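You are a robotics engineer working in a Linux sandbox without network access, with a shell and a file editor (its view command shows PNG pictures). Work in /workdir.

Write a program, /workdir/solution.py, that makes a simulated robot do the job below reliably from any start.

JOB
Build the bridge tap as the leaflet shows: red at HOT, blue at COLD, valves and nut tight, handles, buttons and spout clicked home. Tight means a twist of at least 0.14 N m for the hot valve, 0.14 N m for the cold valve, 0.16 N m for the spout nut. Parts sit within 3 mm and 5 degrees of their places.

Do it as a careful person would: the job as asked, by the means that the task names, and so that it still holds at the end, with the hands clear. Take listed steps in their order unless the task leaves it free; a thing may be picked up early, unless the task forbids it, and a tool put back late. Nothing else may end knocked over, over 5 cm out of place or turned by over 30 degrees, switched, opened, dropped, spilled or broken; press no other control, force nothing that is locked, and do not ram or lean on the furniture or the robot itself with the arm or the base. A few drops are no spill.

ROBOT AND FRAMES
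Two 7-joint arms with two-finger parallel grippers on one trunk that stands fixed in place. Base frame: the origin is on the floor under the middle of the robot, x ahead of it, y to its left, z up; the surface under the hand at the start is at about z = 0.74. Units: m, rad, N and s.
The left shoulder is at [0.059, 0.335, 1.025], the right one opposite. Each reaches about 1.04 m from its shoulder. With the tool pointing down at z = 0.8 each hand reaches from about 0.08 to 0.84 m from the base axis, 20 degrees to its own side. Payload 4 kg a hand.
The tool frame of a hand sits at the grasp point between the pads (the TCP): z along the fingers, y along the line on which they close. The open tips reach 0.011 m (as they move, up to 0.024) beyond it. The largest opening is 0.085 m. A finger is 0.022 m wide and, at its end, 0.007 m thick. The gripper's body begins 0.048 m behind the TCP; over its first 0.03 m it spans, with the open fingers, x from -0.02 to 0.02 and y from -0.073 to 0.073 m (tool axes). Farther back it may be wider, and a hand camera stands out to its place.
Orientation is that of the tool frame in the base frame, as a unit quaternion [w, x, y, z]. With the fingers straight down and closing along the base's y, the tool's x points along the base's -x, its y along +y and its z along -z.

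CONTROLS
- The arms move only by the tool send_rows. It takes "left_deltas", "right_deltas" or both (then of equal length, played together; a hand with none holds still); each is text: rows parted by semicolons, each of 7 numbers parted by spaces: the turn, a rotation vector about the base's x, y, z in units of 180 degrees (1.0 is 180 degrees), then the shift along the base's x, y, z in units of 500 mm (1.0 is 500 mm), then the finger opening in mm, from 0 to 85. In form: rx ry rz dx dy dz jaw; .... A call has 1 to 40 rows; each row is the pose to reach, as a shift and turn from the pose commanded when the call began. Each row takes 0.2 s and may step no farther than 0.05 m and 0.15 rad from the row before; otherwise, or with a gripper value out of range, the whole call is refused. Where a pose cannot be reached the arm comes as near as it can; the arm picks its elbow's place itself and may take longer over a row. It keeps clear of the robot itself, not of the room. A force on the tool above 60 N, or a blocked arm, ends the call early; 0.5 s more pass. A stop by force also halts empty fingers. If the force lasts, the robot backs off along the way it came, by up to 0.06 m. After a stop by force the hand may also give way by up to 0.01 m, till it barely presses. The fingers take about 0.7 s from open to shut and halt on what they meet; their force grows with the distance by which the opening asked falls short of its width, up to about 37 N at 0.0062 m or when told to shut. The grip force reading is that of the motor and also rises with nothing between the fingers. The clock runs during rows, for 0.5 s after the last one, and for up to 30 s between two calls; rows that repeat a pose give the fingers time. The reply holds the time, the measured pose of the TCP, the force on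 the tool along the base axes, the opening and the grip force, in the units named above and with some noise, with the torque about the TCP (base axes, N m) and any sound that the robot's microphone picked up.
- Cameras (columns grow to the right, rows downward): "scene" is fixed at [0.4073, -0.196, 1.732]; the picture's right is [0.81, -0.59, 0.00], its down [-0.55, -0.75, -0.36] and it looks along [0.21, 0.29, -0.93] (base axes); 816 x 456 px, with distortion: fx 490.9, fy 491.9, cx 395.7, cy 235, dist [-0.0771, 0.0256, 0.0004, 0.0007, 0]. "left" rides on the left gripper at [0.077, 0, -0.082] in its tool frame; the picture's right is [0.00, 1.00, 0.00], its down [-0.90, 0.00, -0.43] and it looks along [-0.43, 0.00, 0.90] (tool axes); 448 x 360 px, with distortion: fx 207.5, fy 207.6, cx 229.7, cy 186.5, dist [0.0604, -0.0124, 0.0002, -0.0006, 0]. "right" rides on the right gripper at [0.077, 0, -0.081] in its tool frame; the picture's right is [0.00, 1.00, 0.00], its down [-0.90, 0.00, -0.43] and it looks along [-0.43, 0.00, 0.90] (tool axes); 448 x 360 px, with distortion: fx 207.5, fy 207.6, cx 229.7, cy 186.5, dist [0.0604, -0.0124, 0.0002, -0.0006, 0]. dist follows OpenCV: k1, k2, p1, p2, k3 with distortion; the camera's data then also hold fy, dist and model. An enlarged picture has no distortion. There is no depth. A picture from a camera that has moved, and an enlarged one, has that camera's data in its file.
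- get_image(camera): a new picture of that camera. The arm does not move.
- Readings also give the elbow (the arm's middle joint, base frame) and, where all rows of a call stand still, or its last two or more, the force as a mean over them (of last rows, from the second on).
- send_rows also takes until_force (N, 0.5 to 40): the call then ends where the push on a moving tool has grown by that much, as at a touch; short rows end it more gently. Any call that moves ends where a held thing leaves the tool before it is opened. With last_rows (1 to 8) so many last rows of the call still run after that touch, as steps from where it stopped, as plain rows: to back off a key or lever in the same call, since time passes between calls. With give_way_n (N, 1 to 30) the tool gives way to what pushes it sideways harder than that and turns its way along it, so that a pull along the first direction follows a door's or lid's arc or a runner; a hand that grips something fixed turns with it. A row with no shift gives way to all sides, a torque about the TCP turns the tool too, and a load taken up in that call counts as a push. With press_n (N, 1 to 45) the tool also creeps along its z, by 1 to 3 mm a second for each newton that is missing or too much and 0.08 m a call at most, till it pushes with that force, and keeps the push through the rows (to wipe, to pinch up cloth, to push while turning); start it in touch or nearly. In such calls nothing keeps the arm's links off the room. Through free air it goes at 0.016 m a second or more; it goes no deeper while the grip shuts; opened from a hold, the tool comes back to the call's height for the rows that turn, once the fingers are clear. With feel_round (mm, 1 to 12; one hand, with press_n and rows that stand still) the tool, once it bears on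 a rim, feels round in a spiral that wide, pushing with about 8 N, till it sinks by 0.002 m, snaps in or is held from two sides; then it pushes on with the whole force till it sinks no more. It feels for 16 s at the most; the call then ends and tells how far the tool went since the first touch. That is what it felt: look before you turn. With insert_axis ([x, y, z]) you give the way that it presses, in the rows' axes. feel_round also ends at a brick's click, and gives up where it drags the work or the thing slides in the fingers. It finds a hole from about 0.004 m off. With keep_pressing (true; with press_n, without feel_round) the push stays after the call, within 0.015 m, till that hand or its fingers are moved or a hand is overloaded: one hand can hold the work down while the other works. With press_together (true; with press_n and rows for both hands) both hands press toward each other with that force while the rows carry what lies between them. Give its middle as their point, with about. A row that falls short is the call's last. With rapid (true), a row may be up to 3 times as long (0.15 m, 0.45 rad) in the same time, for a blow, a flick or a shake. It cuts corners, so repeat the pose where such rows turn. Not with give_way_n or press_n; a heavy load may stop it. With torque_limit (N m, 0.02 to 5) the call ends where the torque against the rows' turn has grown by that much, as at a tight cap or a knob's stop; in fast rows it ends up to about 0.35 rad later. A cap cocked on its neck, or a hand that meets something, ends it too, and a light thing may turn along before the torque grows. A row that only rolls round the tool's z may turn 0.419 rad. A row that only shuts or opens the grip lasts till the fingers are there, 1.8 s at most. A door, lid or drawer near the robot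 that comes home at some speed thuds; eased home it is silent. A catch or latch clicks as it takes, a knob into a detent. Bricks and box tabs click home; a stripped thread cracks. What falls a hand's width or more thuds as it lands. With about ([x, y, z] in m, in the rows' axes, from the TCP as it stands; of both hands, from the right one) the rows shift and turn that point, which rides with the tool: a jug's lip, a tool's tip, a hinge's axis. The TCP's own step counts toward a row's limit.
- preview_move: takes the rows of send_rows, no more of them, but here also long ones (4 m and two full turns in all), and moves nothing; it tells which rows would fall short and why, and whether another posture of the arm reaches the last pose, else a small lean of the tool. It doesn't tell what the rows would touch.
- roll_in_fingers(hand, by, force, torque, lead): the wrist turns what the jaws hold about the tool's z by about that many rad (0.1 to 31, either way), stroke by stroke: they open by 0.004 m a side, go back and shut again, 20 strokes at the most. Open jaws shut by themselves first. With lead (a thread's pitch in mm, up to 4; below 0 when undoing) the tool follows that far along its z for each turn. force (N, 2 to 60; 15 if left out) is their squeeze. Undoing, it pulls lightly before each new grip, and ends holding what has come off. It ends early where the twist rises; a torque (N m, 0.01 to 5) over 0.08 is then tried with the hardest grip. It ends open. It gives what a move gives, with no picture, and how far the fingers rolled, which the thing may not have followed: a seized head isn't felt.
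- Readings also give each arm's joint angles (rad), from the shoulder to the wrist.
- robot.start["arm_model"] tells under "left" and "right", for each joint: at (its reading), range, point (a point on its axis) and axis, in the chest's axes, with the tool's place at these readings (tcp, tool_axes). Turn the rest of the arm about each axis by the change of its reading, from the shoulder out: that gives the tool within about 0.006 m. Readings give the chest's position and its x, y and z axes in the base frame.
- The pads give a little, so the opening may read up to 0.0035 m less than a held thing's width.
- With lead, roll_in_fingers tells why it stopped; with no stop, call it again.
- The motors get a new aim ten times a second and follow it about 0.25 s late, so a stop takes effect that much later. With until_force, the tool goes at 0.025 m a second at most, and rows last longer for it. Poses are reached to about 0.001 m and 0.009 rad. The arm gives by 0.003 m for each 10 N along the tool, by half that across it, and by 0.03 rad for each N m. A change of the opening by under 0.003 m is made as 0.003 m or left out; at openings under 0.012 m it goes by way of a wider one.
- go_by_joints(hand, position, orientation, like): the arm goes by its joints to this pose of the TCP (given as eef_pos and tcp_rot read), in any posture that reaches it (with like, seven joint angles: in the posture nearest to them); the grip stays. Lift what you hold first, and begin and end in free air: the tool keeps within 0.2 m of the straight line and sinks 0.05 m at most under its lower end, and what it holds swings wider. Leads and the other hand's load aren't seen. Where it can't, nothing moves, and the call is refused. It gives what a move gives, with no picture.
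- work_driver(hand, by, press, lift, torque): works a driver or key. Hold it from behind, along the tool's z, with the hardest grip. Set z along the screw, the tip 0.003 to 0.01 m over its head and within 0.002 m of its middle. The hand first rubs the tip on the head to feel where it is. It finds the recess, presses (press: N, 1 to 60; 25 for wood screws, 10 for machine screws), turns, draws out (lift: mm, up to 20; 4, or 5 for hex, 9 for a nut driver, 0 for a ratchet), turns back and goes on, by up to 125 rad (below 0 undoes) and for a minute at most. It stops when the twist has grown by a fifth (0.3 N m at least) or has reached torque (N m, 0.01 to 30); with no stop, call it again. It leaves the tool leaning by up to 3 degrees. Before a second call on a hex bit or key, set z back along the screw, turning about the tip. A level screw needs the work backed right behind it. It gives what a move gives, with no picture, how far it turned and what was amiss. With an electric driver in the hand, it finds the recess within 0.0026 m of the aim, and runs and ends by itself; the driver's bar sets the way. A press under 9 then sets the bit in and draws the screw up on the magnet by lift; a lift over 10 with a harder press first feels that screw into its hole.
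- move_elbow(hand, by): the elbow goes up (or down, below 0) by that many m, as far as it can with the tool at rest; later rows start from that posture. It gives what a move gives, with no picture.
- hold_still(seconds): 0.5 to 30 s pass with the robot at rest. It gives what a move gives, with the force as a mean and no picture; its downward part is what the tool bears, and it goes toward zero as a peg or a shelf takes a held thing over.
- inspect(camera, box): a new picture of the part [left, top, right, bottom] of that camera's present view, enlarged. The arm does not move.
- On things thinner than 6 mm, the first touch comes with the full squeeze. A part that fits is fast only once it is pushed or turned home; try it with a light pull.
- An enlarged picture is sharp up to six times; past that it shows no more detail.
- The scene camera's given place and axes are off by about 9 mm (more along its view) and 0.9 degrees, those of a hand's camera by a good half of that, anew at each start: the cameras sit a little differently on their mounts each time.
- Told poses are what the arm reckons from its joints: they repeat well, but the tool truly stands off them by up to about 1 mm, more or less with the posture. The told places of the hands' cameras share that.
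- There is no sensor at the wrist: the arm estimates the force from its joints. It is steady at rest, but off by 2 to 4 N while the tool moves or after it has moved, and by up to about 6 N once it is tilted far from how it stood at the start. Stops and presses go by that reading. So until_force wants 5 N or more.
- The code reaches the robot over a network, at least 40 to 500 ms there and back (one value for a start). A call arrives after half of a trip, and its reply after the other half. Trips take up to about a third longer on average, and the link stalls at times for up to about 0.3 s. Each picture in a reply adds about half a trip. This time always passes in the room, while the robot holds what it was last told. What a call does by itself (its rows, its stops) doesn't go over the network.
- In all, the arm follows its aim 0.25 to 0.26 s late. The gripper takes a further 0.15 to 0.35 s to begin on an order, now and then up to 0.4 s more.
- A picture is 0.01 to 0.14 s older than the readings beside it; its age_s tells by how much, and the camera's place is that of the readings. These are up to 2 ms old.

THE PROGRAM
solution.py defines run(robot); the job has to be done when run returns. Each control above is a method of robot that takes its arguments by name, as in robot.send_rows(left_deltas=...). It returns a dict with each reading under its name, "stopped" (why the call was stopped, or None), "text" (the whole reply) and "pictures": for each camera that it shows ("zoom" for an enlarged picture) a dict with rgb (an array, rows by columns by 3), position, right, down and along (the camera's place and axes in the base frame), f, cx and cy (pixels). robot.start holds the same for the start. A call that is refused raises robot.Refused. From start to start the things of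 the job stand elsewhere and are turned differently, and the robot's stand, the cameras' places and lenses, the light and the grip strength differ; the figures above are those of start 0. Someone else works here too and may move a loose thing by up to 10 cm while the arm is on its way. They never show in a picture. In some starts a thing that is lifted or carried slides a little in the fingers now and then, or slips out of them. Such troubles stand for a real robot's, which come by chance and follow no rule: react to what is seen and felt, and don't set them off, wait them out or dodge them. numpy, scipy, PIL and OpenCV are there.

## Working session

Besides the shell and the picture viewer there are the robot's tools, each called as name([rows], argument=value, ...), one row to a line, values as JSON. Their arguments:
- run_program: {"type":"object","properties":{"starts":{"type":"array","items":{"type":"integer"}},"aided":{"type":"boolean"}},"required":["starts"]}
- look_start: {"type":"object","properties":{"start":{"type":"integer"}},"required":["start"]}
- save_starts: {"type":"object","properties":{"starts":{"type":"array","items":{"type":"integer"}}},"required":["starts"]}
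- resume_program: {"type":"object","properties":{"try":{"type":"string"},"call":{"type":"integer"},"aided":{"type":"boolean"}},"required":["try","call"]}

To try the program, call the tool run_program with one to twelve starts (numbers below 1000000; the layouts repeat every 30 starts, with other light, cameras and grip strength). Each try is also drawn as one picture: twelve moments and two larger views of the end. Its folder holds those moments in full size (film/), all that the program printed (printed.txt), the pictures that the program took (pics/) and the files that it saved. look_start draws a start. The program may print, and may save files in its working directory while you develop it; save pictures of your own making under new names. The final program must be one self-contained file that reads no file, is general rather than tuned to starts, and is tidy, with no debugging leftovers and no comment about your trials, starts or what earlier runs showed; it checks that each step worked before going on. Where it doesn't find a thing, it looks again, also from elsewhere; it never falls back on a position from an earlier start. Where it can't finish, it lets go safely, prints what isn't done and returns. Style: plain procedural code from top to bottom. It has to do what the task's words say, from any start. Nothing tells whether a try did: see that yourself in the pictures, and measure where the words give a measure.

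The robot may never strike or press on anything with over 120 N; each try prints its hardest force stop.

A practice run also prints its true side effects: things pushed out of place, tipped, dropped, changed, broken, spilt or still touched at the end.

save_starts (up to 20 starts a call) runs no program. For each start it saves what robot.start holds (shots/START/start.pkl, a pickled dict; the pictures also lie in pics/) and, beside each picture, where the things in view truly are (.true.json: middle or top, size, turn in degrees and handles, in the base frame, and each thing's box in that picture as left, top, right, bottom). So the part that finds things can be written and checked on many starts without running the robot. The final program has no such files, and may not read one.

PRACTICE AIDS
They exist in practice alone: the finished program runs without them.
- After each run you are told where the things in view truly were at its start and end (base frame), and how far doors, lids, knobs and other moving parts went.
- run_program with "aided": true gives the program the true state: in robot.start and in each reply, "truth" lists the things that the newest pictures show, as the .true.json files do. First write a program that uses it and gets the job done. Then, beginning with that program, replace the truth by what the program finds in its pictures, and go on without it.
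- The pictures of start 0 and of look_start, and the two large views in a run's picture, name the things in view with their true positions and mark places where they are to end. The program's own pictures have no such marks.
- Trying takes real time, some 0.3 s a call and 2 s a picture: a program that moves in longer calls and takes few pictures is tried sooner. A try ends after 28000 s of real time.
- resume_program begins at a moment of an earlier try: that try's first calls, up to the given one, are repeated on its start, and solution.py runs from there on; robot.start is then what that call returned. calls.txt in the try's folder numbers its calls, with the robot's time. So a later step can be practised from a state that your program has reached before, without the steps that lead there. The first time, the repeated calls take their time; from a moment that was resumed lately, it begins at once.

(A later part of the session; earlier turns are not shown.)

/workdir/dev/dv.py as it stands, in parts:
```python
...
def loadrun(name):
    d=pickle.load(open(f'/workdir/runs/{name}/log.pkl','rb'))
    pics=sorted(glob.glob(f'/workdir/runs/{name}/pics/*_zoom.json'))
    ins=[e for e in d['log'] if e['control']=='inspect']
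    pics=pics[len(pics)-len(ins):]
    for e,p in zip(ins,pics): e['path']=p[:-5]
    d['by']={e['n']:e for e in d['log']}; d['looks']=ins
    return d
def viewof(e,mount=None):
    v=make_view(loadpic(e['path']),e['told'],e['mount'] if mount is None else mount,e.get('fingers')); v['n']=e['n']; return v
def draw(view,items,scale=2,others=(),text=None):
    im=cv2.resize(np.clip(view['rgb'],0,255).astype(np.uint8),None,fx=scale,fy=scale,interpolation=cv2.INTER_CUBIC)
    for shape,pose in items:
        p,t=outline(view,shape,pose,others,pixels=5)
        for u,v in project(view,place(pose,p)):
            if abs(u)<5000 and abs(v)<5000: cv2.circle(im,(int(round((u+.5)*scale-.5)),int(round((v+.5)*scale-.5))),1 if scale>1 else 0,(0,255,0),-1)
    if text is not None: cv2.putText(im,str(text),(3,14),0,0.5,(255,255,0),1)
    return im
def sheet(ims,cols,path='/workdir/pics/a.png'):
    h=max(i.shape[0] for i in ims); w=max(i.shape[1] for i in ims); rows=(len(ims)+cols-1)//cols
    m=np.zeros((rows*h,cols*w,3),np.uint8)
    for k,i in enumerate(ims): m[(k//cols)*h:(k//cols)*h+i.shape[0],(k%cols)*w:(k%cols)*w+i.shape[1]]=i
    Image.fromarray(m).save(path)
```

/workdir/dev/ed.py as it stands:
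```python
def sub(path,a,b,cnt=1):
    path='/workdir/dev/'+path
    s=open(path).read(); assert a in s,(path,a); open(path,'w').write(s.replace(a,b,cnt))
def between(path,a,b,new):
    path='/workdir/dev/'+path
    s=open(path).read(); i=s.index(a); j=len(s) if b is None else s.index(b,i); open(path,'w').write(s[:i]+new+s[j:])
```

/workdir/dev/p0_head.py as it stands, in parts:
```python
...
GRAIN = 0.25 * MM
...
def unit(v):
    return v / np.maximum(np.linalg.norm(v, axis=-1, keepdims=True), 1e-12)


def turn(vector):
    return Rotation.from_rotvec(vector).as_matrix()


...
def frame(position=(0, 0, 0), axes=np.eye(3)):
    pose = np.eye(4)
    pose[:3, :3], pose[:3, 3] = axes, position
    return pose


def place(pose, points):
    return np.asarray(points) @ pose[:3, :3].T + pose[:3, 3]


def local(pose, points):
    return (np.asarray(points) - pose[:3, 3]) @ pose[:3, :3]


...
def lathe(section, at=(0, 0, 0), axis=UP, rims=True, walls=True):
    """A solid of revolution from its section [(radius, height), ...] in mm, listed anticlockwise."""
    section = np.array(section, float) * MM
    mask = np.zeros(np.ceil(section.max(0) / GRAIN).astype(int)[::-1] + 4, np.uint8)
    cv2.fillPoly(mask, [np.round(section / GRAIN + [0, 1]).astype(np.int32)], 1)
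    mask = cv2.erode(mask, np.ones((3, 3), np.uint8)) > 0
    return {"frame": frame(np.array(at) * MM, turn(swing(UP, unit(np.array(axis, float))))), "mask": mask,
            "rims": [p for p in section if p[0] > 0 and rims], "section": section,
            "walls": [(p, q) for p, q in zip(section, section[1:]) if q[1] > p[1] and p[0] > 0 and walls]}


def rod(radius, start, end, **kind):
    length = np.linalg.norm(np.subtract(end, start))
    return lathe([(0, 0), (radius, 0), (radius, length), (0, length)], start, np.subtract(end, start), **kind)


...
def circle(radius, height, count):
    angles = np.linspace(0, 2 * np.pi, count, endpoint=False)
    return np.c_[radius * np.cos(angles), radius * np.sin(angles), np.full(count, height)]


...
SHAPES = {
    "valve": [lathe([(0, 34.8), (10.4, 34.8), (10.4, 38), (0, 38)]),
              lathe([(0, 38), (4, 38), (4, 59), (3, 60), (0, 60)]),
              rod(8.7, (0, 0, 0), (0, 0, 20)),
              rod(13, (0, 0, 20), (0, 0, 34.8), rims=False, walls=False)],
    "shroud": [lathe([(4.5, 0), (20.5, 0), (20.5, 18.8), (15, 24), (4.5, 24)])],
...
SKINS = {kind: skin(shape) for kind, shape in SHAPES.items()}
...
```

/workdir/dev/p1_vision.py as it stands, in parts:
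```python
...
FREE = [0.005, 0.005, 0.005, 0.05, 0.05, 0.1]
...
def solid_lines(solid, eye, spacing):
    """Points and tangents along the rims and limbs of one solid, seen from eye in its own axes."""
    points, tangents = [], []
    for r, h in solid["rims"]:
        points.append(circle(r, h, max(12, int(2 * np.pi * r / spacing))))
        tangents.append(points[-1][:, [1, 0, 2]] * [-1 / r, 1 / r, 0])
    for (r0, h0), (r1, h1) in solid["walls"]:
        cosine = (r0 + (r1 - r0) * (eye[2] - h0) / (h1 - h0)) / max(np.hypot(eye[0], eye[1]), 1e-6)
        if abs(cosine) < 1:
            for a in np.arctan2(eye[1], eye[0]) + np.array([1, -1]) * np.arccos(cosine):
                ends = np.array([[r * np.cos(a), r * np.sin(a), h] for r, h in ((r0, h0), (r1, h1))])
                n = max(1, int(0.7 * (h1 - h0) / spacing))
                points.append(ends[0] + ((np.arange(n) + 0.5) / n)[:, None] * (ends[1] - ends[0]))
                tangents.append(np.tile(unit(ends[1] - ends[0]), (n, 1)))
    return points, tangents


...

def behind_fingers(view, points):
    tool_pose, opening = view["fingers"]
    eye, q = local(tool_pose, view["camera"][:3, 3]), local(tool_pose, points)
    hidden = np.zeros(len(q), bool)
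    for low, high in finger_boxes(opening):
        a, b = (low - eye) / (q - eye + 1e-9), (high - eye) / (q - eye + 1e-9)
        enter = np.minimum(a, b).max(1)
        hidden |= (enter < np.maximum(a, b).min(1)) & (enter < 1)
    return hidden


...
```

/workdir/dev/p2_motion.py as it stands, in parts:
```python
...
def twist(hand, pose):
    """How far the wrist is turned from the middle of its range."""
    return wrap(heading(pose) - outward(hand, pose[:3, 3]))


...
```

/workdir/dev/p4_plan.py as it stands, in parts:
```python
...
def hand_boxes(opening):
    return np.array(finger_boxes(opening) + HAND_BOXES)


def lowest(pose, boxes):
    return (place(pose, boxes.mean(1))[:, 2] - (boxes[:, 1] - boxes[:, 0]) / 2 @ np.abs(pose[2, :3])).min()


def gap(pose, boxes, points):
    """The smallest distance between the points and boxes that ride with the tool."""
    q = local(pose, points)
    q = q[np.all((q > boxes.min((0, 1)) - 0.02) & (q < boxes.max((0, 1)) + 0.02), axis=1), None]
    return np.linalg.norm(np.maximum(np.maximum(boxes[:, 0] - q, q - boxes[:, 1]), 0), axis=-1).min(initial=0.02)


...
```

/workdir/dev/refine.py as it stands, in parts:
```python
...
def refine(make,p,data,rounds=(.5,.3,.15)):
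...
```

```bash
cd /workdir; cat > dev/t9.py <<'E'
exec(open('/workdir/dev/dv.py').read())
d=loadrun('018_start13')
pts=place(frame((0.595,0.27,0.751)),SKINS['shroud'])
for n in (259,260,263,264):
    e=d['by'][n]; aim=e['aims']['left']
    rows=np.array([[float(x) for x in r.split()] for r in e['arguments']['left_deltas'].split(';')])
    poses=[frame(aim[:3,3]+r[3:6]*0.5,turn(r[:3]*np.pi)@aim[:3,:3]) for r in rows]
    b=hand_boxes(0.05)
    print(n,len(rows),'took',e['reply']['clock']-d['by'][n-1]['reply']['clock'] if 'clock' in d['by'][n-1]['reply'] else '', e['reply']['left_joint angles'], d['by'][n-1]['reply'].get('left_joint angles'))
    print('  low',[int((lowest(p,b)-0.751)*1e3) for p in poses]); print('  gap',[int(gap(p,b,pts)*1e3) for p in poses]); print('  lean',[round(float(np.arcsin(p[2,0])),1) for p in poses]); print('  twist',[round(twist('left',p),1) for p in poses]) if 0 else 0
E
python3 dev/t9.py
```

```text
259 21 took 5.100000000000023 [-0.496, 1.511, -1.391, 0.654, 0.646, 1.604, -1.449] [0.768, 1.312, -0.658, 2.08, 2.208, 1.798, -2.89]
  low [36, 66, 64, 63, 62, 61, 61, 60, 60, 61, 61, 62, 63, 62, 61, 61, 61, 60, 61, 61, 42]
  gap [20, 20, 20, 20, 20, 20, 20, 20, 20, 20, 20, 20, 20, 20, 20, 20, 20, 20, 20, 20, 20]
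  lean [1.2, 1.2, 1.1, 1.0, 0.9, 0.8, 0.7, 0.5, 0.4, 0.3, 0.2, 0.1, 0.0, -0.1, -0.2, -0.3, -0.4, -0.5, -0.6, -0.8, -0.8]
260 2 took 1.0 [-0.494, 1.534, -1.375, 0.658, 0.649, 1.583, -1.429] [-0.496, 1.511, -1.391, 0.654, 0.646, 1.604, -1.449]
  low [23, 23]
  gap [20, 20]
  lean [-0.8, -0.8]
263 3 took 1.2999999999999545 [-0.471, 1.511, -1.36, 0.506, 0.627, 1.698, -1.361] [-0.492, 1.55, -1.365, 0.654, 0.649, 1.571, -1.417]
  low [28, 46, 46]
  gap [20, 20, 20]
  lean [-0.8, -0.8, -0.8]
264 15 took 3.7000000000000455 [-0.161, 0.979, -0.949, 2.201, 2.058, 1.288, -2.436] [-0.471, 1.511, -1.36, 0.506, 0.627, 1.698, -1.361]
  low [46, 46, 46, 47, 48, 50, 51, 50, 50, 49, 50, 50, 51, 52, 52]
  gap [20, 20, 20, 20, 20, 20, 20, 20, 20, 20, 20, 20, 20, 20, 20]
  lean [-0.6, -0.5, -0.4, -0.3, -0.2, -0.1, 0.0, 0.1, 0.2, 0.4, 0.5, 0.6, 0.7, 0.8, 0.8]
```

```bash
cd /workdir; cat > dev/e1.py <<'E'
exec(open('/workdir/dev/ed.py').read())
sub('p0_head.py','np.round(section / GRAIN + [0, 1]).astype(np.int32)','(section / GRAIN + [0.01, 1.01]).astype(np.int32)')
sub('p0_head.py','              rod(8.7, (0, 0, 0), (0, 0, 20)),\n','              lathe([(0, 0), (8.2, 0), (9.7, 2), (9.7, 4), (9.5, 4), (9.5, 20), (0, 20)]),\n')
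sub('p1_vision.py','''        points.append(circle(r, h, max(12, int(2 * np.pi * r / spacing))))
        tangents.append(points[-1][:, [1, 0, 2]] * [-1 / r, 1 / r, 0])
''','''        rim = circle(r, h, max(12, int(2 * np.pi * r / spacing)))
        along = rim[:, [1, 0, 2]] * [-1 / r, 1 / r, 0]
        seen_length = np.cumsum(np.sqrt(1 - (along * unit(eye - rim)).sum(1) ** 2))
        kept = np.diff(np.round(seen_length), prepend=0) > 0
        points.append(rim[kept])
        tangents.append(along[kept])
''')
sub('p1_vision.py','n = max(1, int(0.7 * (h1 - h0) / spacing))','n = round(np.linalg.norm(np.cross(ends[1] - ends[0], unit(eye - ends[0]))) / spacing)')
sub('p1_vision.py','((np.arange(n) + 0.5) / n)[:, None]','((np.arange(n) + 0.5) / max(n, 1))[:, None]')
sub('p1_vision.py','''def behind_fingers(view, points):
    tool_pose, opening = view["fingers"]
    eye, q = local(tool_pose, view["camera"][:3, 3]), local(tool_pose, points)
''','''def behind_fingers(view, points):
    tool, opening = view["fingers"]
    eye, q = local(tool, view["camera"][:3, 3]), local(tool, points)
''')
E
python3 dev/e1.py; cat dev/refine.py | head -60
```

```text
exec(open('/workdir/dev/dv.py').read())
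def handle(p):
    sp=[(0,0),(p['r0'],0),(p['r1'],p['l1']),(p['r2'],18),(0,18)]
    return [lathe([(p['ri'],p['hb']),(12,p['hb']),(12,26),(p['rc'],26),(p['ri'],p['hc'])]),lathe([(4.3,0),(p['rh'],0),(p['rh'],p['hb']),(4.3,p['hb'])])]+[lathe(sp,(p['L']*x,p['L']*y,p['z']),(-x,-y,0)) for x,y in ((1,0),(0,1),(-1,0),(0,-1))]
def nut(p): return [lathe([(p['rb'],0),(p['ro'],0),(p['ro'],16),(p['rc'],16),(p['ri'],p['hc']),(p['ri'],p['hl']),(p['rb'],p['hl'])])]
def ring(p): return [lathe([(p['rc'],0),(21,0),(21,8),(p['rc'],8),(p['ri'],8-p['c']),(p['ri'],p['c'])])]
def shroud(p): return [lathe([(0,0),(20.5,0),(20.5,p['h']),(p['rt'],24),(p['ri'],24),(p['ri'],p['hl']),(0,p['hl'])])]
def button(p): return [lathe([(0,0),(p['rp'],0),(p['rp'],p['hp']),(11,p['hp']),(11,p['h']),(p['rt'],16),(0,16)])]
def valve(p): return [lathe([(0,p['h1']),(p['rd'],p['h1']),(p['rd'],p['h2']),(0,p['h2'])]),lathe([(0,p['h2']),(4,p['h2']),(4,p['h3']),(p['rt'],60),(0,60)]),lathe([(0,0),(p['rf'],0),(p['rf'],20),(0,20)]),rod(13,(0,0,20),(0,0,p['h1']),rims=False,walls=False)]
P=dict(handle=dict(r0=3.3,r1=5.2,l1=4,r2=4,ri=5.1,hb=18,rc=6.5,hc=25,rh=11.5,L=29,z=11.7),
 nut=dict(rb=16,ro=20.3,rc=11.2,ri=9.1,hc=14.8,hl=12),ring=dict(rc=16.6,ri=15.4,c=1),shroud=dict(h=18.5,rt=15,ri=4.7,hl=22),
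 button=dict(rp=4.8,hp=6,h=14,rt=9),valve=dict(h1=35,h2=38,rd=10.4,h3=59,rt=3,rf=8.7))
def smooth(v,shape,pose,others):
    pts,t=outline(v,shape,pose,others,pixels=2); uv,al,ac=image_normals(v,pose,pts,t); s=in_picture(v,uv)
    off,f=nearest_edges(v,uv[s],al[s],ac[s],3)
    return (f*(np.exp(-.5*(off/.8)**2)+np.exp(-.5*(off/2)**2))/2).mean()
def refine(make,p,data,rounds=(.5,.3,.15)):
    for step in rounds:
        shape=make(p)
        for it in data:
            it[4],it[1],_=fit(it[0],shape,it[1],it[2],it[3])
        print(step,{k:round(v,2) for k,v in p.items()},np.round([it[4] for it in data],2),flush=True)
        for k in p:
            def sc(x):
                s=make({**p,k:x}); return np.mean([smooth(it[0],s,it[1],it[3]) for it in data])
            xs=p[k]+step*np.array([0,-1,1,-2,2]); ss=np.array([sc(x) for x in xs]); ss[0]+=.0005
            p[k]=xs[ss.argmax()]
    print({k:round(v,2) for k,v in p.items()})
if __name__=='__main__':
  runs=[loadrun(n) for n in ('013_start3','013_start4')]
  for kind in sys.argv[1:]:
    make=globals()[kind]; p=P[kind]; data=[]
    for d in runs:
        for e in d['looks']:
            if e.get('kind')==kind and e['what'] in ('close','held'):
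                v=viewof(e); pose=e['found']; others=d['state']['holders'] if e['what']=='close' else []
                if kind=='handle': pose=best_of(v,make(p),[pose@frame(axes=turn(a*UP)) for a in np.arange(-.15,.151,.025)],.002,level=False)[1]
                data.append([v,pose,[.002]*3+[.005 if e['what']=='close' else .05]*2+[.1],others,0])
    print(kind); refine(make,p,data,(.5,.4,.3,.15,.1))
    sheet([draw(it[0],[(make(p),it[1])],2,others=it[3]) for it in data[:4]],2,'/workdir/pics/r_%s.png'%kind)
```

```bash
cd /workdir; cat > dev/refine3.py <<'E'
__name__='x'
exec(open('/workdir/dev/refine.py').read())
def valve(p): return [SHAPES['valve'][0],SHAPES['valve'][1],lathe([(0,0),(p['r0'],0),(p['r1'],p['h0']),(p['r1'],p['h1']),(0,p['h1'])]),rod(p['r2'],(0,0,p['h1']),(0,0,p['h2']),rims=False),rod(13,(0,0,p['h2']),(0,0,34.8),rims=False,walls=False)]
data=[]
for name,ns in (('018_start13',(164,166,170)),('018_start14',(220,222)),('018_start11',(96,98,100))):
    d=loadrun(name)
    for n in ns:
        e=d['by'][n]; data.append([viewof(e),e['fits'][0][3],FREE,[],0])
p=dict(r0=8.2,r1=9.7,h0=2,h1=4,r2=9.5,h2=20)
refine(valve,p,data,(.4,.3,.15,.1))
ims=[draw(it[0],[(valve(p),it[1])],1) for it in data[:4]]
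d=loadrun('018_start13')
for n in (250,252,255,444):
    e=d['by'][n]; ims.append(draw(viewof(e),[(SHAPES['shroud'],e['fits'][0][3])],1))
sheet(ims,4)
E
python3 dev/refine3.py
```

```text
Traceback (most recent call last):
  File "/workdir/dev/refine3.py", line 10, in <module>
    refine(valve,p,data,(.4,.3,.15,.1))
    ~~~~~~^^^^^^^^^^^^^^^^^^^^^^^^^^^^^
  File "<string>", line 21, in refine
  File "<string>", line 233, in fit
  File "<string>", line 233, in <genexpr>
  File "<string>", line 209, in edge_equations
  File "<string>", line 107, in outline
TypeError: string indices must be integers, not 'str'
```

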